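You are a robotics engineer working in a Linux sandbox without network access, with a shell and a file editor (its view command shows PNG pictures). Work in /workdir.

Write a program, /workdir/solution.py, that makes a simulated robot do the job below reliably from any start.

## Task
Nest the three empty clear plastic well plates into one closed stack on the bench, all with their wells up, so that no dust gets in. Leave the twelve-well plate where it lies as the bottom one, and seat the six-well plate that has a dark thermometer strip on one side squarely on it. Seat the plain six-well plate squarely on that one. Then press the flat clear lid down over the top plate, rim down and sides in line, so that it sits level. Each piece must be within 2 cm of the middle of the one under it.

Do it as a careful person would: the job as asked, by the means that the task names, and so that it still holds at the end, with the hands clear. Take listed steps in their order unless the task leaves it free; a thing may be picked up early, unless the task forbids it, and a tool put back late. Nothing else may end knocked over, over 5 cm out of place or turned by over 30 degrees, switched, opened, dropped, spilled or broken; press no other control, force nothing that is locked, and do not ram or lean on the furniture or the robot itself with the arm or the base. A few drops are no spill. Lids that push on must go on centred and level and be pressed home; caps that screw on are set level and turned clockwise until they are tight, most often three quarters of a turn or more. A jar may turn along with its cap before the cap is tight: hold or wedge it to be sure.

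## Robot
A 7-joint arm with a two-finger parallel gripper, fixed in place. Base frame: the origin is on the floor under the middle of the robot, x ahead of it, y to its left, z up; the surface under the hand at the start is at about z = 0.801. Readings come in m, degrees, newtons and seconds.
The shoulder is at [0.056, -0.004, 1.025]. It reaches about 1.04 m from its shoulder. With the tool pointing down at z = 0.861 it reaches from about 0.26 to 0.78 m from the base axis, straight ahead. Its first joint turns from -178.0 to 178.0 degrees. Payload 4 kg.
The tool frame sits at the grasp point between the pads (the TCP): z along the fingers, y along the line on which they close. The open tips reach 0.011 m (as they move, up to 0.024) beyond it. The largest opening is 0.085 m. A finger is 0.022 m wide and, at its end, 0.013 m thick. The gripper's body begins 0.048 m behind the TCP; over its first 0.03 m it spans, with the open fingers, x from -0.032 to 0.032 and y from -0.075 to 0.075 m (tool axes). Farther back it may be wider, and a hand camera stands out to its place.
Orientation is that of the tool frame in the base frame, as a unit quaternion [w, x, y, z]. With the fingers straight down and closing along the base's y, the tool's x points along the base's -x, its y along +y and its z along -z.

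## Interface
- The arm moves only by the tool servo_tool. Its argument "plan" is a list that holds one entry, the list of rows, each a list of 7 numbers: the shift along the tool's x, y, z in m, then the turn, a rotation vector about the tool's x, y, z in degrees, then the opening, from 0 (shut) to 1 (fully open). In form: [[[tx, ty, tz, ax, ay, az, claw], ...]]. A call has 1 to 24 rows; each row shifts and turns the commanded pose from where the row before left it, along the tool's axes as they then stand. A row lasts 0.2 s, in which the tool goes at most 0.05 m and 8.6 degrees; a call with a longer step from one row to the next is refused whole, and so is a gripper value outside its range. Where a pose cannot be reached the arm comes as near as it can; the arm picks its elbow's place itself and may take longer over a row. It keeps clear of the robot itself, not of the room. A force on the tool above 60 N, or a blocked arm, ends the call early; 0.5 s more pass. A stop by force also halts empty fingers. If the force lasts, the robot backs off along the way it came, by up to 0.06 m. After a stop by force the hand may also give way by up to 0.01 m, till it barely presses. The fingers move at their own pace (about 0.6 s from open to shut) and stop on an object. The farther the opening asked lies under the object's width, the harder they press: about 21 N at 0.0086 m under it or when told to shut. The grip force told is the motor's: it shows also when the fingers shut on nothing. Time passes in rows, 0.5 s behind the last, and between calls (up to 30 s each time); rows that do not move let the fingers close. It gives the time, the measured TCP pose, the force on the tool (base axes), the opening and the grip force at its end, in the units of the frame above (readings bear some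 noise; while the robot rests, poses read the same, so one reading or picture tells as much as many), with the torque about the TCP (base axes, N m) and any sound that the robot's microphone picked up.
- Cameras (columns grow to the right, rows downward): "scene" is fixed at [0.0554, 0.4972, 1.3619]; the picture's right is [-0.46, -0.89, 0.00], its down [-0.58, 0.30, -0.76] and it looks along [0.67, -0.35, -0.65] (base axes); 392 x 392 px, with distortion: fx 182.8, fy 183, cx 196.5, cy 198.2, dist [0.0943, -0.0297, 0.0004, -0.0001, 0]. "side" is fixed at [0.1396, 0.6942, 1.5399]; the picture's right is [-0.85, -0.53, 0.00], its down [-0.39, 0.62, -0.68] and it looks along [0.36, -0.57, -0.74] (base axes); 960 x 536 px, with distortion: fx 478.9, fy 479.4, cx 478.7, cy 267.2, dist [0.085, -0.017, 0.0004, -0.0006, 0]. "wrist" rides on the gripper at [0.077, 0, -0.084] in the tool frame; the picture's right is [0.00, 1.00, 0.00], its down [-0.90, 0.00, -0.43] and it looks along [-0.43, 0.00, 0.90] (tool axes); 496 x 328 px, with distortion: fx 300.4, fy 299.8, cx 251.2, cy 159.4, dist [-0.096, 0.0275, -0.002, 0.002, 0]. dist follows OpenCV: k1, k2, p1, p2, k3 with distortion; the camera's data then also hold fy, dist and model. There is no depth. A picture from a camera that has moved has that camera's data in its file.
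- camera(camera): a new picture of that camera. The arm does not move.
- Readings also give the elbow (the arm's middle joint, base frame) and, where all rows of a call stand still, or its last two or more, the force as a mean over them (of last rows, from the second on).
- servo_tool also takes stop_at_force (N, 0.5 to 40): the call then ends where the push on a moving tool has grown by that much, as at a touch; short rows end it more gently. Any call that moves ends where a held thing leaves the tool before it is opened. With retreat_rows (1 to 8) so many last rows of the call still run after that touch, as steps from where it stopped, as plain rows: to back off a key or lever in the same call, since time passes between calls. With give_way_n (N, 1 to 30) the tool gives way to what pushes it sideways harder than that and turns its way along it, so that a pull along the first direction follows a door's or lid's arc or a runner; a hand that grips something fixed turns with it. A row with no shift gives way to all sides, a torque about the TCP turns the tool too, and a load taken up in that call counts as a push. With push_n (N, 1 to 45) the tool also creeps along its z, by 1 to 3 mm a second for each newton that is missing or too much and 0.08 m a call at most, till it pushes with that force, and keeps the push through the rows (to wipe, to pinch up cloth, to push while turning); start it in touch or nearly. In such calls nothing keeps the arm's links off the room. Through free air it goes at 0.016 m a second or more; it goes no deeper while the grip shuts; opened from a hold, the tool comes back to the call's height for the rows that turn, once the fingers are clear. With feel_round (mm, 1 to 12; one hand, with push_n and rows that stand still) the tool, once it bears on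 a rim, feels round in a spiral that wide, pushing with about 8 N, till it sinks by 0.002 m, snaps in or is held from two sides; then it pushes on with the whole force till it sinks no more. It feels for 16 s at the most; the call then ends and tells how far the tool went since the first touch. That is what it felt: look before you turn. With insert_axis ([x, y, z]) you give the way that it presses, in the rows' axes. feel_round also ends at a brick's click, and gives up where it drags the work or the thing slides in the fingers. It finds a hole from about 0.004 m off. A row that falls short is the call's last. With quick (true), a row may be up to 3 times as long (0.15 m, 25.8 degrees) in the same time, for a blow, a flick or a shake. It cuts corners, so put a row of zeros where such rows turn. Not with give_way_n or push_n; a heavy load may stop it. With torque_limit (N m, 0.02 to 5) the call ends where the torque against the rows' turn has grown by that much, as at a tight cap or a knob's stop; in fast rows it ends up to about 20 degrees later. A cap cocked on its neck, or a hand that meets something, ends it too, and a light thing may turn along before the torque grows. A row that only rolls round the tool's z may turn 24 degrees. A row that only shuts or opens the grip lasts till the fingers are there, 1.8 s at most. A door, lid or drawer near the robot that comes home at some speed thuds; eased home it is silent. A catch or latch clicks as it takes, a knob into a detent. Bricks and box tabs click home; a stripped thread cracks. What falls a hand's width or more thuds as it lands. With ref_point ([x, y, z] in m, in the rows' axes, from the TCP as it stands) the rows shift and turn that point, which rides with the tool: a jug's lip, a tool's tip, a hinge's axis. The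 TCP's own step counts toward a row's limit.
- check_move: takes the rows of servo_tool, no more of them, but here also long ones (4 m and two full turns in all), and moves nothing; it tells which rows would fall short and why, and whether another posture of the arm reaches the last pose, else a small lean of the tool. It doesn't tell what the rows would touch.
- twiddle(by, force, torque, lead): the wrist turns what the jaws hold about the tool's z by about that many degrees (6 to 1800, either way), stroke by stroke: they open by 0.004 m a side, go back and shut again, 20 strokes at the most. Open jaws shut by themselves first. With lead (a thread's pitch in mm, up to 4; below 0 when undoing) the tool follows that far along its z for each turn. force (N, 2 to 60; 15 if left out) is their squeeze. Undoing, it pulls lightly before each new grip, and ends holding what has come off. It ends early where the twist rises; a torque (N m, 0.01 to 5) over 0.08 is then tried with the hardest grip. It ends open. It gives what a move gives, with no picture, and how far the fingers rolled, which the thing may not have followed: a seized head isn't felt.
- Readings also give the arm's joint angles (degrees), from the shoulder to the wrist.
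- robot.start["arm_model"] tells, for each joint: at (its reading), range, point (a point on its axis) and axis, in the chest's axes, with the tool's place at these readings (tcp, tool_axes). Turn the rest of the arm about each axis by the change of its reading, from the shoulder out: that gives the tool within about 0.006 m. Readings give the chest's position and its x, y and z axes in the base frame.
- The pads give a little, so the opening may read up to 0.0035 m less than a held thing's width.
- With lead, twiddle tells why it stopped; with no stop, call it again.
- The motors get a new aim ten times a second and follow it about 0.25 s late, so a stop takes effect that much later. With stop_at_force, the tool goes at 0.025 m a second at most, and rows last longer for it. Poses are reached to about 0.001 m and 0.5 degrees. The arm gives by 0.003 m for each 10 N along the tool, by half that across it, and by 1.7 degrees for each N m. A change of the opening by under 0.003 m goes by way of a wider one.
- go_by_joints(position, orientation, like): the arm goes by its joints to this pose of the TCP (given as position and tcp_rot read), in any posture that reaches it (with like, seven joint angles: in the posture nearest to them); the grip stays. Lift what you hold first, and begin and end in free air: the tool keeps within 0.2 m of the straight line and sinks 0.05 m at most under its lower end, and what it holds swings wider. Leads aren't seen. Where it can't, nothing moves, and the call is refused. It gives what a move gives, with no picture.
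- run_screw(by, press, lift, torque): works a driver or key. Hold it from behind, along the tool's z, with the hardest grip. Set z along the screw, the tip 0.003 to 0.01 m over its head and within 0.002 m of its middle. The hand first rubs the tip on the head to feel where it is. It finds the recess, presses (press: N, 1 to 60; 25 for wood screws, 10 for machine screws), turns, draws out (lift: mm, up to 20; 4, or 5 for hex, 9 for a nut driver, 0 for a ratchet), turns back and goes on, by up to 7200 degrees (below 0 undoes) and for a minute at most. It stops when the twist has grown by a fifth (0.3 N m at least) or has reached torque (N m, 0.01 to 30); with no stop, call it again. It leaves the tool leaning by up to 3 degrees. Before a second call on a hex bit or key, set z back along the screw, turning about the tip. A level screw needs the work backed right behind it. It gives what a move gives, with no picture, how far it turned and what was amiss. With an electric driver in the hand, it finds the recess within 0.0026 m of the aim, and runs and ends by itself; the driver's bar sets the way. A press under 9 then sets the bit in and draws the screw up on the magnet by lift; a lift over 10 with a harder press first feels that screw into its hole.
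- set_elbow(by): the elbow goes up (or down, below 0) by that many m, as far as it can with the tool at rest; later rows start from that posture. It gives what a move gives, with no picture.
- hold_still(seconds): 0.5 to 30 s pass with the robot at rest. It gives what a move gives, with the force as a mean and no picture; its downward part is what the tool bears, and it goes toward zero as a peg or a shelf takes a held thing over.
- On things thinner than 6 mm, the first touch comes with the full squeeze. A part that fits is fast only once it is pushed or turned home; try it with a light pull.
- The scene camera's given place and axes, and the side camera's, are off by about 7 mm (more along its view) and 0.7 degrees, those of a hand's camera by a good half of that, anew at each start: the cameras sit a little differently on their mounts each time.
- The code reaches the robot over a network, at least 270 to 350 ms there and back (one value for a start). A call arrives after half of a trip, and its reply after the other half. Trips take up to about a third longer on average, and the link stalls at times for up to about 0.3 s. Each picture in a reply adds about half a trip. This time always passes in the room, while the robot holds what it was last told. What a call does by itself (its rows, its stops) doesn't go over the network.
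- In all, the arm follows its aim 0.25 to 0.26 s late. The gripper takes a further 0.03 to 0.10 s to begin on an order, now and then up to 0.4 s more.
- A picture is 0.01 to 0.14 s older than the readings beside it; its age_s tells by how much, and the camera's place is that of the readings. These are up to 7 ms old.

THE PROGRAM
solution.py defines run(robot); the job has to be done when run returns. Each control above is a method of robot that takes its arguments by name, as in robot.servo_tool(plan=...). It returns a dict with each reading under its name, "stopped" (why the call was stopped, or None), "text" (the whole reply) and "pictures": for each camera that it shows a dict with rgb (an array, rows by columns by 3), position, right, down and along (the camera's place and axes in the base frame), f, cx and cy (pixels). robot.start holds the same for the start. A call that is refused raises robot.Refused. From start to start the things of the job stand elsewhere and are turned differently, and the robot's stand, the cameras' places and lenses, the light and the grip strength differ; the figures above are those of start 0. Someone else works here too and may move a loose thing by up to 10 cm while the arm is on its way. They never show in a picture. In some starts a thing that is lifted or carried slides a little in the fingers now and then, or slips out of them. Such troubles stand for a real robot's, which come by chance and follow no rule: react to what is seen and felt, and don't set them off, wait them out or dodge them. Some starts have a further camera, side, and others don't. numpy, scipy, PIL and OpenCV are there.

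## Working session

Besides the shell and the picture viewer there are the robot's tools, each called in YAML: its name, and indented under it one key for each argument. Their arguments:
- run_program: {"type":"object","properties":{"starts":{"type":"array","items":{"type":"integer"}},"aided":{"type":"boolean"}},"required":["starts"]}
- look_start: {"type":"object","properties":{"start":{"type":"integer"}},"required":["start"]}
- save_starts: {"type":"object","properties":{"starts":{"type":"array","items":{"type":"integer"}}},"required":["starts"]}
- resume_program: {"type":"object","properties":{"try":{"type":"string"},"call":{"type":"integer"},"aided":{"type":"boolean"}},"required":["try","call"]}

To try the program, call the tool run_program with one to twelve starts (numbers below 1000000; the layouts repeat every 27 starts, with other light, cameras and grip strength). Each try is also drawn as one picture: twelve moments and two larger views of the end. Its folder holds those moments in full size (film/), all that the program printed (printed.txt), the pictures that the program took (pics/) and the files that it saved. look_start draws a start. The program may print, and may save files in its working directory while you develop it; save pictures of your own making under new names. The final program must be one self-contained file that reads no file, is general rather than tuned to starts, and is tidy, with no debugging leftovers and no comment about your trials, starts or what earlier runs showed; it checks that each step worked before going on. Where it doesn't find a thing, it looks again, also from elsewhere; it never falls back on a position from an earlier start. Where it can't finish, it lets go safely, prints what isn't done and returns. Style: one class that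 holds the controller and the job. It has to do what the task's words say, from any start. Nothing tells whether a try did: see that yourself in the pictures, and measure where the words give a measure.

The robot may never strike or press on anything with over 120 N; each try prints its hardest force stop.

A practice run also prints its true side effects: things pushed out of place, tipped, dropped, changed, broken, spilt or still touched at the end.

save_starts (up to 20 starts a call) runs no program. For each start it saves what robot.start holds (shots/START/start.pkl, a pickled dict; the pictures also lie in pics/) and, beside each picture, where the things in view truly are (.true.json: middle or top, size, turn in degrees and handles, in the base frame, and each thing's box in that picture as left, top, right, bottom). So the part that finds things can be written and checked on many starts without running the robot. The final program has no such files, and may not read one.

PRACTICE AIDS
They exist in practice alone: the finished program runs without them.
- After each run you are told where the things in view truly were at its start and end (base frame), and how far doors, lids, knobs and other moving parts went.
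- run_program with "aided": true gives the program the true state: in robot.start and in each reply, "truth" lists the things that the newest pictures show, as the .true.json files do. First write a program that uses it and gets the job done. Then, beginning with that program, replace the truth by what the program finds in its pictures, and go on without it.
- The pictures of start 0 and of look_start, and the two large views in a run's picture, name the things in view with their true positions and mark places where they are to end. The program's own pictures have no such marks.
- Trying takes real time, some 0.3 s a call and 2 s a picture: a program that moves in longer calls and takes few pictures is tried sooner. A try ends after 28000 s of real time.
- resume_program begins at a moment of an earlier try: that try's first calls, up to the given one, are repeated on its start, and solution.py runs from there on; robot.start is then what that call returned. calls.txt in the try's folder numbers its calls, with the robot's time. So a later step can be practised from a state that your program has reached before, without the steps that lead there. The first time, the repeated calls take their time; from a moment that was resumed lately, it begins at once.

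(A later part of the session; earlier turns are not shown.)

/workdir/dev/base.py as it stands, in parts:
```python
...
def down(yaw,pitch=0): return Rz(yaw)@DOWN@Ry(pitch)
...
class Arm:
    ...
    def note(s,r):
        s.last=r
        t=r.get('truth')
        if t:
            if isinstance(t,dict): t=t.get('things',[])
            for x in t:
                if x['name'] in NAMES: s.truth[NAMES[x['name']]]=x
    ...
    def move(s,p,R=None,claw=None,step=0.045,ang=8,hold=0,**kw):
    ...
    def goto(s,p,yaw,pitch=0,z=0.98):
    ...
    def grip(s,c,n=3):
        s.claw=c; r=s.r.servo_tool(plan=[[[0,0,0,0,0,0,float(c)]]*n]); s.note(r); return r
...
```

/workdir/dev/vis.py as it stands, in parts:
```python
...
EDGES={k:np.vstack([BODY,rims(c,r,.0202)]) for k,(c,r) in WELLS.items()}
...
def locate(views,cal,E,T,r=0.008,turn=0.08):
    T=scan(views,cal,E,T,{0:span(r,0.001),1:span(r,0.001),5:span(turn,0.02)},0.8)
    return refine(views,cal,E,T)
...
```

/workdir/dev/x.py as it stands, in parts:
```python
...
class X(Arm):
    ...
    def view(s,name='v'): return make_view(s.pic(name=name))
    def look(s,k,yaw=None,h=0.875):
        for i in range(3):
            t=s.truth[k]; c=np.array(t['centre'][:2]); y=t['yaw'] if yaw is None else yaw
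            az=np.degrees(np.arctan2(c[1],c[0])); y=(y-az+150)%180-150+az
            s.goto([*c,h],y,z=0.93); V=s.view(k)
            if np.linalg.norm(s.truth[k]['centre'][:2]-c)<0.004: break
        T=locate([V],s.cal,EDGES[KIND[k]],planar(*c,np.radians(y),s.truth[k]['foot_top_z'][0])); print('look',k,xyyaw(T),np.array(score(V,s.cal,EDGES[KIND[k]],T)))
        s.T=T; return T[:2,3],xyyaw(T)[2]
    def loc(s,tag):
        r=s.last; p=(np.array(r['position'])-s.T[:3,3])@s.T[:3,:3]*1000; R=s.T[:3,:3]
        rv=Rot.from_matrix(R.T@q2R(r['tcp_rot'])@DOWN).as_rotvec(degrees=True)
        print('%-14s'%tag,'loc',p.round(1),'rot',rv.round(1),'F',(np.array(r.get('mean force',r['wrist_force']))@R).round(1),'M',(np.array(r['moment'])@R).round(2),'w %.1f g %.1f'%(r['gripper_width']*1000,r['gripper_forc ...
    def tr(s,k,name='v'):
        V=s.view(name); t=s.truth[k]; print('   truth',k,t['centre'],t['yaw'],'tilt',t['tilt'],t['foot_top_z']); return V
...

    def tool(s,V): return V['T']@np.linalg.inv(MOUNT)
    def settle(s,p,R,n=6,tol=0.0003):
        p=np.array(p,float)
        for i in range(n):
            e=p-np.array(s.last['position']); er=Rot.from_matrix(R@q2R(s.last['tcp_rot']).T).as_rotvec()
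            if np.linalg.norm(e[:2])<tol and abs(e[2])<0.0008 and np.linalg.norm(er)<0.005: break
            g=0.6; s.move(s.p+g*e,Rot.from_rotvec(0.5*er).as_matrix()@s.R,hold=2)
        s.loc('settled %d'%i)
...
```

run_program:
  starts: [12]
  aided: true

```text
start 12: the program ran to its end; ended at 90 s after 49 calls; force stops 0; side effects: plate lid is still touched; picture: runs/010_start12/film.png
truly, at the start (base frame, m): six-well plate with thermometer strip middle [0.295, 0.455, 0.81], turned 36.0 degrees; twelve-well plate middle [0.319, 0.161, 0.81], turned -119.0 degrees; six-well plate middle [0.589, 0.13, 0.81], turned -35.0 degrees; well plate lid middle [0.476, -0.008, 0.805], turned 28.0 degrees; feed button middle [0.533, 0.284, 0.834], slid to -0.0 (shut 0.0, open 0.004); reset button middle [0.56, 0.258, 0.834], slid to -0.0 (shut 0.0, open 0.004); apply button middle [0.507, 0.311, 0.834], slid to -0.0 (shut 0.0, open 0.004); labeller power switch middle [0.586, 0.231, 0.839], turned to 60.0 degrees (shut 0.0, open 60.0); printer cover middle [0.608, 0.485, 1.012], turned to -0.0 degrees (shut 0.0, open 165.0)
truly, at the end (base frame, m): six-well plate with thermometer strip middle [0.295, 0.455, 0.81], turned 36.0 degrees; twelve-well plate middle [0.319, 0.161, 0.81], turned -119.0 degrees; six-well plate middle [0.589, 0.13, 0.81], turned -35.0 degrees; well plate lid middle [0.476, -0.008, 0.805], turned 28.0 degrees; labeller power switch middle [0.586, 0.231, 0.839], turned to 60.0 degrees (shut 0.0, open 60.0); reset button middle [0.56, 0.258, 0.834], slid to -0.0 (shut 0.0, open 0.004); feed button middle [0.533, 0.284, 0.834], slid to -0.0 (shut 0.0, open 0.004); apply button middle [0.507, 0.311, 0.834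], slid to -0.0 (shut 0.0, open 0.004)
truly, parts that move: feed button slides from 0 (shut) to 4 (open) mm: -0 at the start, -0 to -0 on the way, -0 at the end; reset button slides from 0 (shut) to 4 (open) mm: -0 at the start, -0 to -0 on the way, -0 at the end; apply button slides from 0 (shut) to 4 (open) mm: -0 at the start, -0 to -0 on the way, -0 at the end; labeller power switch turns from 0 (shut) to 60 (open) degrees: 60 at the start, 60 to 60 on the way, 60 at the end; printer cover turns from 0 (shut) to 165 (open) degrees: -0 at the start, -0 to -0 on the way, -0 at the end; read button slides from 0 (shut) to 4 (open) mm: -0 at the start, -0 to -0 on the way, -0 at the end
rot [-0.4  0.2 -0.2] F [ 0.3 -0.7  3.8] M [-0.09 -0.01  0.  ] w 85.4 g 0.7 
down           loc [-1.5 -0.5 17.6] rot [-0.3  0.2 -0.2] F [-1.9 -1.3  6.3] M [-0.05 -0.02 -0.02] w 86.2 g 0.6 
down           loc [-1.5 -0.4 17.6] rot [-0.3  0.2 -0.2] F [-1.8 -1.   6.5] M [-0.06 -0.    0.  ] w 86.2 g 0.4 
down           loc [-1.2 -0.3 16.9] rot [-0.7  0.2 -0.3] F [-2.5  0.9 10.2] M [-0.21 -0.03 -0.04] w 86.2 g 0.0 
down           loc [-1.1 -0.4 16.8] rot [-0.7  0.1 -0.3] F [-1.4  0.3 11.2] M [-0.26  0.04 -0.01] w 86.1 g 0.1 
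down           loc [-1.1 -0.4 16.8] rot [-0.7  0.1 -0.3] F [-1.1  0.3 10.6] M [-0.21 -0.   -0.04] w 86.1 g 0.5 
down           loc [-1.  -0.4 16.8] rot [-0.7  0.1 -0.3] F [-1.9  0.4 13.1] M [-0.18 -0.03  0.  ] w 86.1 g 1.0 
down           loc [-1.  -0.5 16.7] rot [-0.7  0.1 -0.3] F [-2.5  0.7 15.8] M [-0.23  0.02  0.  ] w 86.1 g 0.8 
up             loc [-0.5 -0.3 26.1] rot [-0.1  0.1 -0.2] F [-0.1 -0.1 -0. ] M [ 0.02  0.04 -0.02] w 85.2 g 0.1 
   truth L [0.477, -0.008, 0.805] 28.0 tilt 0 [0.8, 0.81]
hang           loc [-0.7 -0.2 25.9] rot [-0.1  0.1 -0.2] F [0.1 0.2 0.1] M [ 0.02 -0.01  0.01] w 85.2 g 0.1 
       [0.01, 0.22, 0.06]
down           loc [-0.7  0.1 24.7] rot [-0.1  0.1 -0.2] F [0.  0.1 0.1] M [ 0.03  0.01 -0.02] w 85.2 g 0.0 
down           loc [-0.7  0.1 24.7] rot [-0.1  0.1 -0.2] F [ 0.1 -0.1  0.2] M [ 0.02  0.02 -0.04] w 85.2 g 0.0 
down           loc [-0.6 -0.1 22.6] rot [-0.1  0.1 -0.2] F [ 0.1  0.  -0.1] M [-0.01  0.   -0.02] w 85.2 g 0.1 
down           loc [ 0.3  0.1 21.6] rot [-0.1  0.1 -0.2] F [-0.   0.2  0.1] M [ 0.   -0.01 -0.03] w 85.2 g 0.0 
down           loc [-0.5 -0.  20.6] rot [-0.1  0.1 -0.2] F [ 0.  -0.   0.1] M [ 0.01 -0.   -0.03] w 85.2 g 0.1 
down           loc [-0.5 -0.1 19.6] rot [-0.1  0.1 -0.2] F [0.2 0.1 0.1] M [-0.   -0.02  0.03] w 85.2 g 0.0 
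down           loc [-0.4 -0.5 18.5] rot [-0.3  0.2 -0.2] F [ 0.2 -0.4  2. ] M [-0.11  0.01  0.02] w 85.2 g 0.4 
down           loc [-1.  -0.5 18.5] rot [-0.3  0.2 -0.1] F [1.1 0.1 2.6] M [-0.08  0.01  0.05] w 85.2 g 0.1 
down           loc [-0.9 -0.5 18.3] rot [-0.4  0.2 -0.2] F [-0.1 -0.3  4.7] M [-0.17 -0.01  0.01] w 85.2 g 0.1 
down           loc [-0.7 -0.5 17.8] rot [-0.5  0.2 -0.2] F [-0.9  0.1  6.9] M [-0.15 -0.01 -0.02] w 85.6 g 1.0 
down           loc [-0.7 -0.4 17.8] rot [-0.4  0.1 -0.2] F [ 0.1 -1.3  6.8] M [-0.19 -0.    0.05] w 85.6 g 0.4 
down           loc [-0.6 -0.4 17.6] rot [-0.4  0.1 -0.2] F [-1.2 -0.   9.4] M [-0.12 -0.01 -0.01] w 85.6 g 0.7
```

```bash
cd /workdir; head -22 runs/010_start12/printed.txt | cut -c1-170
```

```text
look L [475.18  -7.91  27.62] [0.57 1.  ]
bench          loc [-94.3  -1.3  12. ] rot [0.  0.  0.3] F [ 0.1 -0.   0.5] M [ 0.03  0.01 -0.03] w 85.0 g 0.4 STOP row 7: the force on the tool changed by
push           loc [-94.4   0.2  10.5] rot [ 0.8 -0.1  0.5] F [-0.6  0.8  8.9] M [ 0.56 -0.    0.05] w 86.1 g 1.5 
push           loc [-94.3   2.6   8.6] rot [ 1.9 -0.2  0.6] F [-3.   4.2 22.7] M [1.16 0.08 0.07] w 86.8 g 3.3 
SHORT [ 0. -0. -0.] [-2.1 -0.7 -0.3]
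up             loc [-95.2  -3.2  18.1] rot [-0.2  0.1  0.3] F [-0.1 -0.3 -0.3] M [ 0.02 -0.02  0.  ] w 85.4 g 0.1 
up             loc [-95.3  -3.2  18.1] rot [-0.1  0.   0.3] F [-0.2  0.   0. ] M [ 0.02 -0.    0.03] w 85.4 g 0.0 
       [-0.2, -0.06, 0.04]
look L [475.52  -8.04  27.61] [0.6 1. ]
settled 5      loc [ 0.4 -0.1 20.9] rot [ 0.2 -0.2  0.3] F [ 0.   0.1 -0.2] M [ 0.02 -0.03  0.  ] w 85.4 g 0.0 
zero           loc [ 0.4 -0.1 20.8] rot [ 0.2 -0.2  0.3] F [ 0.  -0.2 -0. ] M [-0.01 -0.    0.03] w 85.4 g 0.1 
       [0.1, -0.12, -0.02]
down           loc [-1.1  0.2 20.6] rot [-0.1  0.2 -0.2] F [-0.   0.1  0.3] M [-0.02  0.01 -0.01] w 85.4 g 0.0 
down           loc [-1.   0.2 19.6] rot [-0.1  0.2 -0.2] F [ 0.2  0.3 -0.1] M [ 0.04 -0.05 -0.02] w 85.4 g 0.1 
down           loc [-1.7 -0.4 18.8] rot [ 0.1  0.2 -0.2] F [0.1 0.  0.6] M [ 0.04 -0.02  0.02] w 85.4 g 0.2 
down           loc [-1.6 -0.6 18.1] rot [-0.3  0.1 -0.2] F [ 0.1 -1.   4.2] M [-0.05  0.01  0.04] w 85.4 g 0.3 
down           loc [-1.7 -0.6 17.9] rot [-0.4  0.2 -0.2] F [ 0.3 -0.7  3.8] M [-0.09 -0.01  0.  ] w 85.4 g 0.7 
down           loc [-1.5 -0.5 17.6] rot [-0.3  0.2 -0.2] F [-1.9 -1.3  6.3] M [-0.05 -0.02 -0.02] w 86.2 g 0.6 
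down           loc [-1.5 -0.4 17.6] rot [-0.3  0.2 -0.2] F [-1.8 -1.   6.5] M [-0.06 -0.    0.  ] w 86.2 g 0.4 
down           loc [-1.2 -0.3 16.9] rot [-0.7  0.2 -0.3] F [-2.5  0.9 10.2] M [-0.21 -0.03 -0.04] w 86.2 g 0.0 
down           loc [-1.1 -0.4 16.8] rot [-0.7  0.1 -0.3] F [-1.4  0.3 11.2] M [-0.26  0.04 -0.01] w 86.1 g 0.1 
down           loc [-1.1 -0.4 16.8] rot [-0.7  0.1 -0.3] F [-1.1  0.3 10.6] M [-0.21 -0.   -0.04] w 86.1 g 0.5 
```

```bash
cd /workdir; cat > dev/e6.py <<'EOF'
def run(robot):
    a=X(robot)
    c,yaw=a.look('L'); R=down(yaw); ex=a.T[:3,0]; ey=a.T[:3,1]
    def still(tag,t=2): a.note(robot.hold_still(seconds=t)); a.loc(tag); print('      ',a.last['mean force'])
    a.move([*c,0.822],R,step=0.01,hold=2); a.settle([*c,0.8205],R,tol=0.00025); still('zero',4)
    a.move(a.p+[0,0,-0.003],hold=3)
    for i in range(12):
        a.move(a.p+[0,0,-0.001],hold=3); a.loc('down')
        if a.last['position'][2]<0.8152: break
    a.move(np.array(a.last['position'])+[0,0,0.005],step=0.002,hold=2); a.loc('up'); a.tr('L'); still('hang',4)
    a.move(a.p+[0,0,-0.003],hold=3)
    for i in range(8):
        a.move(a.p+[0,0,-0.001],hold=4); a.loc('down')
EOF
cat dev/base.py dev/vis.py dev/x.py dev/e6.py > solution.py
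```

```text
(no output)
```

run_program:
  starts: [12]
  aided: true

```text
start 12: the program ran to its end; ended at 68 s after 37 calls; force stops 0; side effects: plate lid is still touched; picture: runs/011_start12/film.png
truly, at the start (base frame, m): six-well plate with thermometer strip middle [0.295, 0.455, 0.81], turned 36.0 degrees; twelve-well plate middle [0.319, 0.161, 0.81], turned -119.0 degrees; six-well plate middle [0.589, 0.13, 0.81], turned -35.0 degrees; well plate lid middle [0.476, -0.008, 0.805], turned 28.0 degrees; feed button middle [0.533, 0.284, 0.834], slid to -0.0 (shut 0.0, open 0.004); reset button middle [0.56, 0.258, 0.834], slid to -0.0 (shut 0.0, open 0.004); apply button middle [0.507, 0.311, 0.834], slid to -0.0 (shut 0.0, open 0.004); labeller power switch middle [0.586, 0.231, 0.839], turned to 60.0 degrees (shut 0.0, open 60.0); printer cover middle [0.608, 0.485, 1.012], turned to -0.0 degrees (shut 0.0, open 165.0)
truly, at the end (base frame, m): six-well plate with thermometer strip middle [0.295, 0.455, 0.81], turned 36.0 degrees; twelve-well plate middle [0.319, 0.161, 0.81], turned -119.0 degrees; six-well plate middle [0.589, 0.13, 0.81], turned -35.0 degrees; well plate lid middle [0.416, 0.039, 0.805], turned 42.0 degrees; labeller power switch middle [0.586, 0.231, 0.839], turned to 60.0 degrees (shut 0.0, open 60.0); reset button middle [0.56, 0.258, 0.834], slid to -0.0 (shut 0.0, open 0.004); feed button middle [0.533, 0.284, 0.834], slid to -0.0 (shut 0.0, open 0.004); apply button middle [0.507, 0.311, 0.834], slid to -0.0 (shut 0.0, open 0.004)
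truly, parts that move: feed button slides from 0 (shut) to 4 (open) mm: -0 at the start, -0 to -0 on the way, -0 at the end; reset button slides from 0 (shut) to 4 (open) mm: -0 at the start, -0 to -0 on the way, -0 at the end; apply button slides from 0 (shut) to 4 (open) mm: -0 at the start, -0 to -0 on the way, -0 at the end; labeller power switch turns from 0 (shut) to 60 (open) degrees: 60 at the start, 60 to 60 on the way, 60 at the end; printer cover turns from 0 (shut) to 165 (open) degrees: -0 at the start, -0 to -0 on the way, -0 at the end; read button slides from 0 (shut) to 4 (open) mm: -0 at the start, -0 to -0 on the way, -0 at the end
01, -0.09, 1.09]
down           loc [-0.7  1.  19.4] rot [ 0.3 -0.2  0. ] F [-1.5  1.1  8.6] M [0.4  0.01 0.07] w 85.5 g 1.1 
down           loc [-0.4  1.3 19.2] rot [ 0.4 -0.2  0. ] F [-2.3  1.7  9.1] M [0.41 0.01 0.09] w 85.9 g 1.9 
down           loc [ 0.1  2.1 18.5] rot [ 0.5 -0.2  0. ] F [-2.2  2.5 10.6] M [0.48 0.04 0.11] w 85.9 g 2.2 
down           loc [ 0.4  1.8 18.4] rot [ 0.7 -0.2  0. ] F [-2.1  2.8 11.3] M [0.58 0.03 0.11] w 86.5 g 2.2 
down           loc [ 0.6  2.7 17.6] rot [ 0.8 -0.3  0. ] F [-1.2  3.8 13.4] M [0.63 0.04 0.03] w 86.5 g 3.5 
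down           loc [ 0.6  2.8 17.5] rot [ 0.7 -0.4  0. ] F [-1.3  3.7 13.4] M [0.6  0.05 0.02] w 86.8 g 4.0 
down           loc [ 0.7  2.8 17.3] rot [ 0.8 -0.4  0. ] F [-0.6  2.4 15.4] M [0.68 0.05 0.05] w 86.8 g 3.6 
down           loc [ 0.7  2.3 17.2] rot [ 1.  -0.4 -0.1] F [-0.6  4.1 17.4] M [0.8  0.06 0.02] w 86.8 g 3.2 
down           loc [ 0.6  2.6 16.8] rot [ 1.1 -0.5 -0.1] F [-0.1  3.  19.4] M [0.87 0.04 0.  ] w 86.8 g 3.5 
down           loc [ 0.7  3.  16.5] rot [ 1.2 -0.5 -0.1] F [-0.5  3.2 21.8] M [0.96 0.06 0.04] w 86.2 g 2.6 
down           loc [ 0.6  3.3 16.3] rot [ 1.4 -0.5  0. ] F [-1.5  3.5 24.3] M [1.11 0.07 0.  ] w 86.2 g 2.5 
down           loc [ 0.8  3.3 16.2] rot [ 1.4 -0.5  0. ] F [-1.8  3.8 24.5] M [1.07 0.07 0.06] w 86.2 g 1.9 
up             loc [-0.9  3.1 20.6] rot [-0.3 -0.2 -0.2] F [ 0.2 -0.7  0.4] M [ 0.01 -0.    0.05] w 85.3 g 0.6 
   truth L [0.414, 0.04, 0.805] 42.0 tilt 0 [0.8, 0.81]
hang           loc [-0.9  3.1 20.5] rot [-0.3 -0.2 -0.2] F [-0.  -0.3  0.7] M [0.04 0.   0.01] w 85.3 g 0.0 
       [0.1, -0.25, 0.69]
down           loc [-0.8  3.1 20.1] rot [ 0.1 -0.1 -0.2] F [-0.9  0.3  5.5] M [0.26 0.01 0.03] w 85.6 g 0.2 
down           loc [-0.7  4.  19.6] rot [ 0.2 -0.2 -0.1] F [-1.2  0.6  6.6] M [0.3  0.03 0.  ] w 85.6 g 1.5 
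down           loc [-0.6  3.8 19.4] rot [ 0.4 -0.3 -0.1] F [-0.8  1.6  9. ] M [0.39 0.07 0.03] w 85.6 g 1.4 
down           loc [-0.4  5.  18.9] rot [ 0.3 -0.2 -0.1] F [-1.8  1.5  8.7] M [0.44 0.09 0.03] w 86.1 g 2.2 
down           loc [-0.1  4.7 18.6] rot [ 0.7 -0.2  0. ] F [-1.8  2.9 11.6] M [0.53 0.05 0.08] w 86.1 g 2.1 
down           loc [ 0.1  5.  18.4] rot [ 0.6 -0.3  0. ] F [-1.4  2.8 11. ] M [0.53 0.02 0.05] w 86.4 g 3.5 
down           loc [ 0.5  5.6 17.6] rot [ 0.8 -0.3  0. ] F [-2.3  3.5 13.6] M [0.64 0.03 0.06] w 86.8 g 4.4 
down           loc [ 0.8  5.4 17.4] rot [ 0.8 -0.3  0. ] F [-2.8  3.  15.9] M [0.74 0.05 0.13] w 86.8 g 3.8
```

```bash
cd /workdir; python3 - <<'EOF'
s=open('dev/x.py').read()
s=s.replace("    def tool(s,V)","""    def hover(s,k,z,claw,dx=0,pitch=0,tol=0.00025,yaw=None):
        for i in range(3):
            c,y=s.look(k,yaw); R=down(y,pitch); p=np.r_[c,z]+s.T[:3,0]*dx
            if claw!=s.claw: s.grip(claw)
            s.move(p+[0,0,0.0015],R,step=0.01,hold=2); s.settle(p,R,tol=tol); s.view(k)
            if np.linalg.norm(s.truth[k]['centre'][:2]-c)<0.003: return c,y
            print('MOVED'); s.move(s.p+[0,0,0.04]); s.grip(1)
    def tool(s,V)""")
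open('dev/x.py','w').write(s)
EOF
cat > dev/e6.py <<'EOF'
def run(robot):
    a=X(robot)
    def still(tag,t=2): a.note(robot.hold_still(seconds=t)); a.loc(tag); print('      ',a.last['mean force'])
    c,yaw=a.hover('L',0.821,1); still('zero',4)
    a.move(a.p+[0,0,-0.005],step=0.002,hold=3)
    for i in range(12):
        a.move(a.p+[0,0,-0.001],hold=3); a.loc('down')
        if a.last['position'][2]<0.8152: break
    a.move(np.array(a.last['position'])+[0,0,0.005],step=0.002,hold=2); a.loc('up'); a.tr('L'); still('hang',4)
    a.move(a.p+[0,0,-0.003],hold=3)
    for i in range(7):
        a.move(a.p+[0,0,-0.001],hold=4); a.loc('down')
EOF
cat dev/base.py dev/vis.py dev/x.py dev/e6.py > solution.py
```

```text
(no output)
```

run_program:
  starts: [12]
  aided: true

```text
start 12: the program ran to its end; ended at 84 s after 49 calls; force stops 0; side effects: plate lid is still touched; picture: runs/012_start12/film.png
truly, at the start (base frame, m): six-well plate with thermometer strip middle [0.295, 0.455, 0.81], turned 36.0 degrees; twelve-well plate middle [0.319, 0.161, 0.81], turned -119.0 degrees; six-well plate middle [0.589, 0.13, 0.81], turned -35.0 degrees; well plate lid middle [0.476, -0.008, 0.805], turned 28.0 degrees; feed button middle [0.533, 0.284, 0.834], slid to -0.0 (shut 0.0, open 0.004); reset button middle [0.56, 0.258, 0.834], slid to -0.0 (shut 0.0, open 0.004); apply button middle [0.507, 0.311, 0.834], slid to -0.0 (shut 0.0, open 0.004); labeller power switch middle [0.586, 0.231, 0.839], turned to 60.0 degrees (shut 0.0, open 60.0); printer cover middle [0.608, 0.485, 1.012], turned to -0.0 degrees (shut 0.0, open 165.0)
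truly, at the end (base frame, m): six-well plate with thermometer strip middle [0.295, 0.455, 0.81], turned 36.0 degrees; twelve-well plate middle [0.319, 0.161, 0.81], turned -119.0 degrees; six-well plate middle [0.589, 0.13, 0.81], turned -35.0 degrees; well plate lid middle [0.569, -0.039, 0.805], turned 21.0 degrees; labeller power switch middle [0.586, 0.231, 0.839], turned to 60.0 degrees (shut 0.0, open 60.0); reset button middle [0.56, 0.258, 0.834], slid to -0.0 (shut 0.0, open 0.004); feed button middle [0.533, 0.284, 0.834], slid to -0.0 (shut 0.0, open 0.004); apply button middle [0.507, 0.311, 0.834], slid to -0.0 (shut 0.0, open 0.004); lab beaker middle [0.94, 0.114, 0.847], turned -45.0 degrees; reagent reservoir middle [0.994, -0.187, 0.815], turned -49.0 degrees
truly, parts that move: feed button slides from 0 (shut) to 4 (open) mm: -0 at the start, -0 to -0 on the way, -0 at the end; reset button slides from 0 (shut) to 4 (open) mm: -0 at the start, -0 to -0 on the way, -0 at the end; apply button slides from 0 (shut) to 4 (open) mm: -0 at the start, -0 to -0 on the way, -0 at the end; labeller power switch turns from 0 (shut) to 60 (open) degrees: 60 at the start, 60 to 60 on the way, 60 at the end; printer cover turns from 0 (shut) to 165 (open) degrees: -0 at the start, -0 to -0 on the way, -0 at the end; read button slides from 0 (shut) to 4 (open) mm: -0 at the start, -0 to -0 on the way, -0 at the end
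 ] F [-0.1  0.  -0. ] M [ 0.    0.03 -0.03] w 85.0 g 0.0 
       [-0.08, 0.02, -0.05]
down           loc [ 0.7  0.3 17.3] rot [-0.1 -0.1  0. ] F [-0.4 -1.   5.4] M [0.07 0.02 0.02] w 85.6 g 0.3 
down           loc [ 0.7  0.3 17.2] rot [-0.2 -0.2  0. ] F [-1.2 -1.3  7.6] M [0.06 0.06 0.  ] w 85.6 g 0.2 
down           loc [ 0.9  0.3 17.2] rot [-0.  -0.1  0. ] F [-3.1  0.5  9.6] M [0.14 0.04 0.04] w 85.6 g 1.0 
down           loc [ 1.   0.3 17.2] rot [-0.  -0.1  0. ] F [-3.2  0.7 11.8] M [0.11 0.06 0.  ] w 85.6 g 0.1 
down           loc [ 1.1  0.2 17.2] rot [-0.1 -0.3  0. ] F [-0.8  0.1 10.8] M [ 0.1   0.08 -0.01] w 85.6 g 0.7 
down           loc [ 1.1  0.2 17.1] rot [-0.1 -0.3  0. ] F [-0.4 -0.2 12.5] M [0.13 0.08 0.01] w 85.6 g 0.6 
down           loc [ 1.1  0.2 17.1] rot [-0.1 -0.3  0. ] F [-1.7  0.1 14.5] M [ 0.1   0.07 -0.04] w 85.9 g 1.0 
down           loc [ 1.1  0.2 17.1] rot [-0.1 -0.3  0. ] F [-2.3  0.5 16.2] M [ 0.14  0.08 -0.01] w 85.9 g 1.0 
down           loc [ 1.2  0.3 17.1] rot [-0.1 -0.3  0. ] F [-1.9  0.1 16.4] M [-0.03  0.08 -0.05] w 85.9 g 0.6 
down           loc [ 1.6  0.2 16. ] rot [-0.2 -0.4  0. ] F [-2.2  0.2 17.2] M [0.13 0.08 0.05] w 85.9 g 0.7 
down           loc [ 1.6  0.3 15.7] rot [-0.6 -0.3 -0.1] F [-4.3  0.6 19.8] M [-0.16  0.08 -0.02] w 85.9 g 1.2 
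down           loc [ 1.8  0.2 15.2] rot [-0.4 -0.3  0. ] F [-4.2  0.6 19.4] M [0.03 0.04 0.05] w 85.9 g 1.0 
up             loc [ 2.2 -0.1 19.7] rot [-0.  -0.1  0. ] F [-0.2  0.1 -0.4] M [-0.01  0.    0.02] w 85.9 g 0.8 
   truth L [0.569, -0.039, 0.81] 21.0 tilt 0 [0.804, 0.815]
hang           loc [ 2.1 -0.1 19.6] rot [-0.  -0.1  0. ] F [ 0.   0.  -0.2] M [ 0.02  0.   -0.02] w 85.9 g 1.0 
       [0.0, 0.05, -0.24]
down           loc [ 1.2 -0.  15.1] rot [-0.1 -0.1  0. ] F [-0.2  0.   0.1] M [-0.02 -0.   -0.02] w 85.9 g 1.1 
down           loc [ 1.3  0.  15.1] rot [-0.1 -0.1  0. ] F [-0.  0.  0.] M [-0.01 -0.02  0.01] w 85.9 g 1.0 
down           loc [ 1.6 -0.1 14.8] rot [-0.2 -0.2  0. ] F [-0.6  0.1  2.2] M [-0.12 -0.09 -0.05] w 85.9 g 1.1 
down           loc [ 1.7 -0.1 14.7] rot [-0.3 -0.2  0. ] F [-1.   0.6  4.4] M [-0.15 -0.05  0.  ] w 85.9 g 1.0 
down           loc [ 1.7 -0.  14.7] rot [-0.3 -0.2  0. ] F [-0.3 -0.7  5.6] M [-0.1  -0.04  0.02] w 85.9 g 1.3 
down           loc [ 1.9 -0.2 14.5] rot [-0.3 -0.2  0. ] F [-2.   0.9  8.1] M [-0.12 -0.01 -0.05] w 85.9 g 0.8 
down           loc [ 1.9 -0.2 14.5] rot [-0.3 -0.2  0. ] F [-2.9  1.  10. ] M [-0.08  0.01 -0.01] w 85.9 g 1.7
```

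```bash
cd /workdir; cat > dev/e7.py <<'EOF'
def run(robot):
    a=X(robot); E=EDGES['lid']
    for o in (0,1,2,3,4):
        c,yaw=a.hover('L',0.8225,1,dx=-(0.064+0.011-o/1000),tol=0.0003); T=a.T
        a.move(a.p+[0,0,-0.009],step=0.001,stop_at_force=1.5); a.loc('o=%d down'%o)
        if not a.last['stopped']:
            for w in (0.96,0.9): a.grip(w); a.loc('  grip')
            V=a.view(); print('  lid now',(np.linalg.inv(T)@locate([V],a.cal,E,T))[:3,3]*1000)
            a.grip(1)
        a.move(a.p+[0,0,0.03])
    c,yaw=a.look('L'); T=a.T; ex=T[:3,0]; ey=T[:3,1]; dg=(ex+ey)/2**.5
    corner=T[:3,3]-ex*0.064-ey*0.043; p=corner+dg*0.008; p[2]=0.845
    a.goto(p,yaw+45-180 if yaw+45>50 else yaw+45,z=0.88); a.grip(0.6); p[2]=0.824; a.move(p,step=0.004,stop_at_force=2); a.loc('corner')
    for w in (0.5,0.42,0.34,0.2): a.grip(w); a.loc('  grip')
    a.move(a.p+[0,0,0.01],step=0.003); a.loc('up'); a.tr('L')
EOF
cat dev/base.py dev/vis.py dev/x.py dev/e7.py > solution.py
```

```text
(no output)
```

run_program:
  starts: [12]
  aided: true

```text
start 12: the program ran to its end; ended at 106 s after 71 calls; force stops 0; side effects: none; picture: runs/013_start12/film.png
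truly, at the start (base frame, m): six-well plate with thermometer strip middle [0.295, 0.455, 0.81], turned 36.0 degrees; twelve-well plate middle [0.319, 0.161, 0.81], turned -119.0 degrees; six-well plate middle [0.589, 0.13, 0.81], turned -35.0 degrees; well plate lid middle [0.476, -0.008, 0.805], turned 28.0 degrees; feed button middle [0.533, 0.284, 0.834], slid to -0.0 (shut 0.0, open 0.004); reset button middle [0.56, 0.258, 0.834], slid to -0.0 (shut 0.0, open 0.004); apply button middle [0.507, 0.311, 0.834], slid to -0.0 (shut 0.0, open 0.004); labeller power switch middle [0.586, 0.231, 0.839], turned to 60.0 degrees (shut 0.0, open 60.0); printer cover middle [0.608, 0.485, 1.012], turned to -0.0 degrees (shut 0.0, open 165.0)
truly, at the end (base frame, m): six-well plate with thermometer strip middle [0.295, 0.455, 0.81], turned 36.0 degrees; twelve-well plate middle [0.319, 0.161, 0.81], turned -119.0 degrees; six-well plate middle [0.589, 0.13, 0.81], turned -35.0 degrees; well plate lid middle [0.482, 0.006, 0.805], turned 27.0 degrees; labeller power switch middle [0.586, 0.231, 0.839], turned to 60.0 degrees (shut 0.0, open 60.0); reset button middle [0.56, 0.258, 0.834], slid to -0.0 (shut 0.0, open 0.004); feed button middle [0.533, 0.284, 0.834], slid to -0.0 (shut 0.0, open 0.004); apply button middle [0.507, 0.311, 0.834], slid to -0.0 (shut 0.0, open 0.004)
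truly, parts that move: feed button slides from 0 (shut) to 4 (open) mm: -0 at the start, -0 to -0 on the way, -0 at the end; reset button slides from 0 (shut) to 4 (open) mm: -0 at the start, -0 to -0 on the way, -0 at the end; apply button slides from 0 (shut) to 4 (open) mm: -0 at the start, -0 to -0 on the way, -0 at the end; labeller power switch turns from 0 (shut) to 60 (open) degrees: 60 at the start, 60 to 60 on the way, 60 at the end; printer cover turns from 0 (shut) to 165 (open) degrees: -0 at the start, -0 to -0 on the way, -0 at the end; read button slides from 0 (shut) to 4 (open) mm: -0 at the start, -0 to -0 on the way, -0 at the end
 [-0.1  0.   0.1] F [-0.1  0.4  0.3] M [-0.01  0.03 -0.02] w 85.0 g 0.1 
o=0 down       loc [-76.2   0.8  14.1] rot [-0.1  0.1  0.1] F [-0.1  0.3 -0.7] M [ 0.02 -0.    0.  ] w 85.0 g 0.1 
  grip         loc [-76.1   0.7  14.3] rot [-0.1  0.   0.1] F [ 0.3  0.3 -0.2] M [-0.   -0.02 -0.02] w 82.5 g 0.1 
  grip         loc [-75.8   1.   14.7] rot [0.  0.  0.2] F [-0.   0.7  1.6] M [ 0.06 -0.01  0.04] w 77.4 g 1.3 
  lid now [ 0.53 -0.12  0.  ]
look L [475.38  -7.75  27.7 ] [0.6 1. ]
settled 5      loc [-74.1   0.7  22.5] rot [0.  0.  0.2] F [ 0.2  0.3 -0.2] M [ 0.04  0.   -0.02] w 85.3 g 0.1 
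o=1 down       loc [-73.6   0.7  18.6] rot [0.  0.  0.2] F [ 0.2 -0.  -0.3] M [-0.   -0.02 -0.01] w 85.3 g 0.0 STOP row 6: the force on the tool changed by
look L [475.68  -7.23  27.55] [0.6 1. ]
settled 5      loc [-72.6   0.1  22.2] rot [0.  0.  0.4] F [ 0.  -0.3  0.1] M [-0.01  0.02  0.  ] w 85.3 g 0.0 
o=2 down       loc [-72.5   0.2  18.5] rot [-0.1  0.   0.4] F [ 0.4 -1.1  0.6] M [ 0.    0.01 -0.05] w 85.3 g 0.3 STOP row 7: the force on the tool changed by
look L [475.7   -6.86  27.55] [0.56 1.  ]
settled 3      loc [-71.8   0.2  22.8] rot [-0.1 -0.1 -0.1] F [-0.1 -0.3 -0. ] M [0.01 0.02 0.  ] w 85.3 g 0.1 
o=3 down       loc [-72.6   0.9  19.1] rot [-0.1 -0.1 -0.1] F [-0.2 -0.1 -0.1] M [-0.03 -0.02  0.  ] w 85.3 g 0.0 STOP row 6: the force on the tool changed by
look L [475.98  -6.67  27.52] [0.53 1.  ]
settled 5      loc [-70.7   0.   22.7] rot [0.  0.  0.1] F [-0.2 -0.  -0. ] M [-0.04  0.04 -0.02] w 85.3 g 0.1 
o=4 down       loc [-70.8  -0.4  18.9] rot [0.  0.  0.1] F [1.  0.4 1.3] M [ 0.    0.02 -0.02] w 85.3 g 0.0 STOP row 6: the force on the tool changed by
look L [475.85  -6.78  27.54] [0.56 1.  ]
corner         loc [-58.3 -37.6  22.8] rot [   0.5    0.  -134.8] F [ 0.7 -0.7  0.5] M [-0.03 -0.02 -0.01] w 51.1 g 0.0 
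  grip         loc [-58.3 -37.8  23.1] rot [   0.5    0.  -134.8] F [-0.1 -0.1 -0. ] M [-0.01 -0.03  0.04] w 42.8 g 0.1 
  grip         loc [-58.5 -37.5  24.1] rot [   0.2    0.1 -134.8] F [-0.3  0.4  2. ] M [0.01 0.05 0.  ] w 35.6 g 0.3 
  grip         loc [-58.8 -37.7  24.7] rot [  -0.    -0.  -134.8] F [-0.6  0.4  4.8] M [-0.01 -0.    0.  ] w 28.5 g 1.1 
  grip         loc [-58.4 -37.7  25.2] rot [  -0.    -0.  -134.8] F [-1.   0.7  7.6] M [0.05 0.01 0.02] w 17.2 g 0.3 
up             loc [-57.6 -37.3  33. ] rot [  -0.    -0.  -134.8] F [0.2 0.2 0.4] M [-0.02  0.    0.  ] w 16.8 g 0.0 
   truth L [0.482, 0.006, 0.805] 27.0 tilt 0 [0.8, 0.81]
```

```bash
cd /workdir; head -18 runs/013_start12/printed.txt | cut -c1-150
```

```text
look L [475.23  -7.86  27.65] [0.54 1.  ]
settled 1      loc [-75.1   0.1  23.1] rot [-0.1  0.   0.1] F [-0.1  0.4  0.3] M [-0.01  0.03 -0.02] w 85.0 g 0.1 
o=0 down       loc [-76.2   0.8  14.1] rot [-0.1  0.1  0.1] F [-0.1  0.3 -0.7] M [ 0.02 -0.    0.  ] w 85.0 g 0.1 
  grip         loc [-76.1   0.7  14.3] rot [-0.1  0.   0.1] F [ 0.3  0.3 -0.2] M [-0.   -0.02 -0.02] w 82.5 g 0.1 
  grip         loc [-75.8   1.   14.7] rot [0.  0.  0.2] F [-0.   0.7  1.6] M [ 0.06 -0.01  0.04] w 77.4 g 1.3 
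  lid now [ 0.53 -0.12  0.  ]
look L [475.38  -7.75  27.7 ] [0.6 1. ]
settled 5      loc [-74.1   0.7  22.5] rot [0.  0.  0.2] F [ 0.2  0.3 -0.2] M [ 0.04  0.   -0.02] w 85.3 g 0.1 
o=1 down       loc [-73.6   0.7  18.6] rot [0.  0.  0.2] F [ 0.2 -0.  -0.3] M [-0.   -0.02 -0.01] w 85.3 g 0.0 STOP row 6: the force on the tool chang
look L [475.68  -7.23  27.55] [0.6 1. ]
settled 5      loc [-72.6   0.1  22.2] rot [0.  0.  0.4] F [ 0.  -0.3  0.1] M [-0.01  0.02  0.  ] w 85.3 g 0.0 
o=2 down       loc [-72.5   0.2  18.5] rot [-0.1  0.   0.4] F [ 0.4 -1.1  0.6] M [ 0.    0.01 -0.05] w 85.3 g 0.3 STOP row 7: the force on the tool ch
look L [475.7   -6.86  27.55] [0.56 1.  ]
settled 3      loc [-71.8   0.2  22.8] rot [-0.1 -0.1 -0.1] F [-0.1 -0.3 -0. ] M [0.01 0.02 0.  ] w 85.3 g 0.1 
o=3 down       loc [-72.6   0.9  19.1] rot [-0.1 -0.1 -0.1] F [-0.2 -0.1 -0.1] M [-0.03 -0.02  0.  ] w 85.3 g 0.0 STOP row 6: the force on the tool ch
look L [475.98  -6.67  27.52] [0.53 1.  ]
settled 5      loc [-70.7   0.   22.7] rot [0.  0.  0.1] F [-0.2 -0.  -0. ] M [-0.04  0.04 -0.02] w 85.3 g 0.1 
o=4 down       loc [-70.8  -0.4  18.9] rot [0.  0.  0.1] F [1.  0.4 1.3] M [ 0.    0.02 -0.02] w 85.3 g 0.0 STOP row 6: the force on the tool changed 
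```

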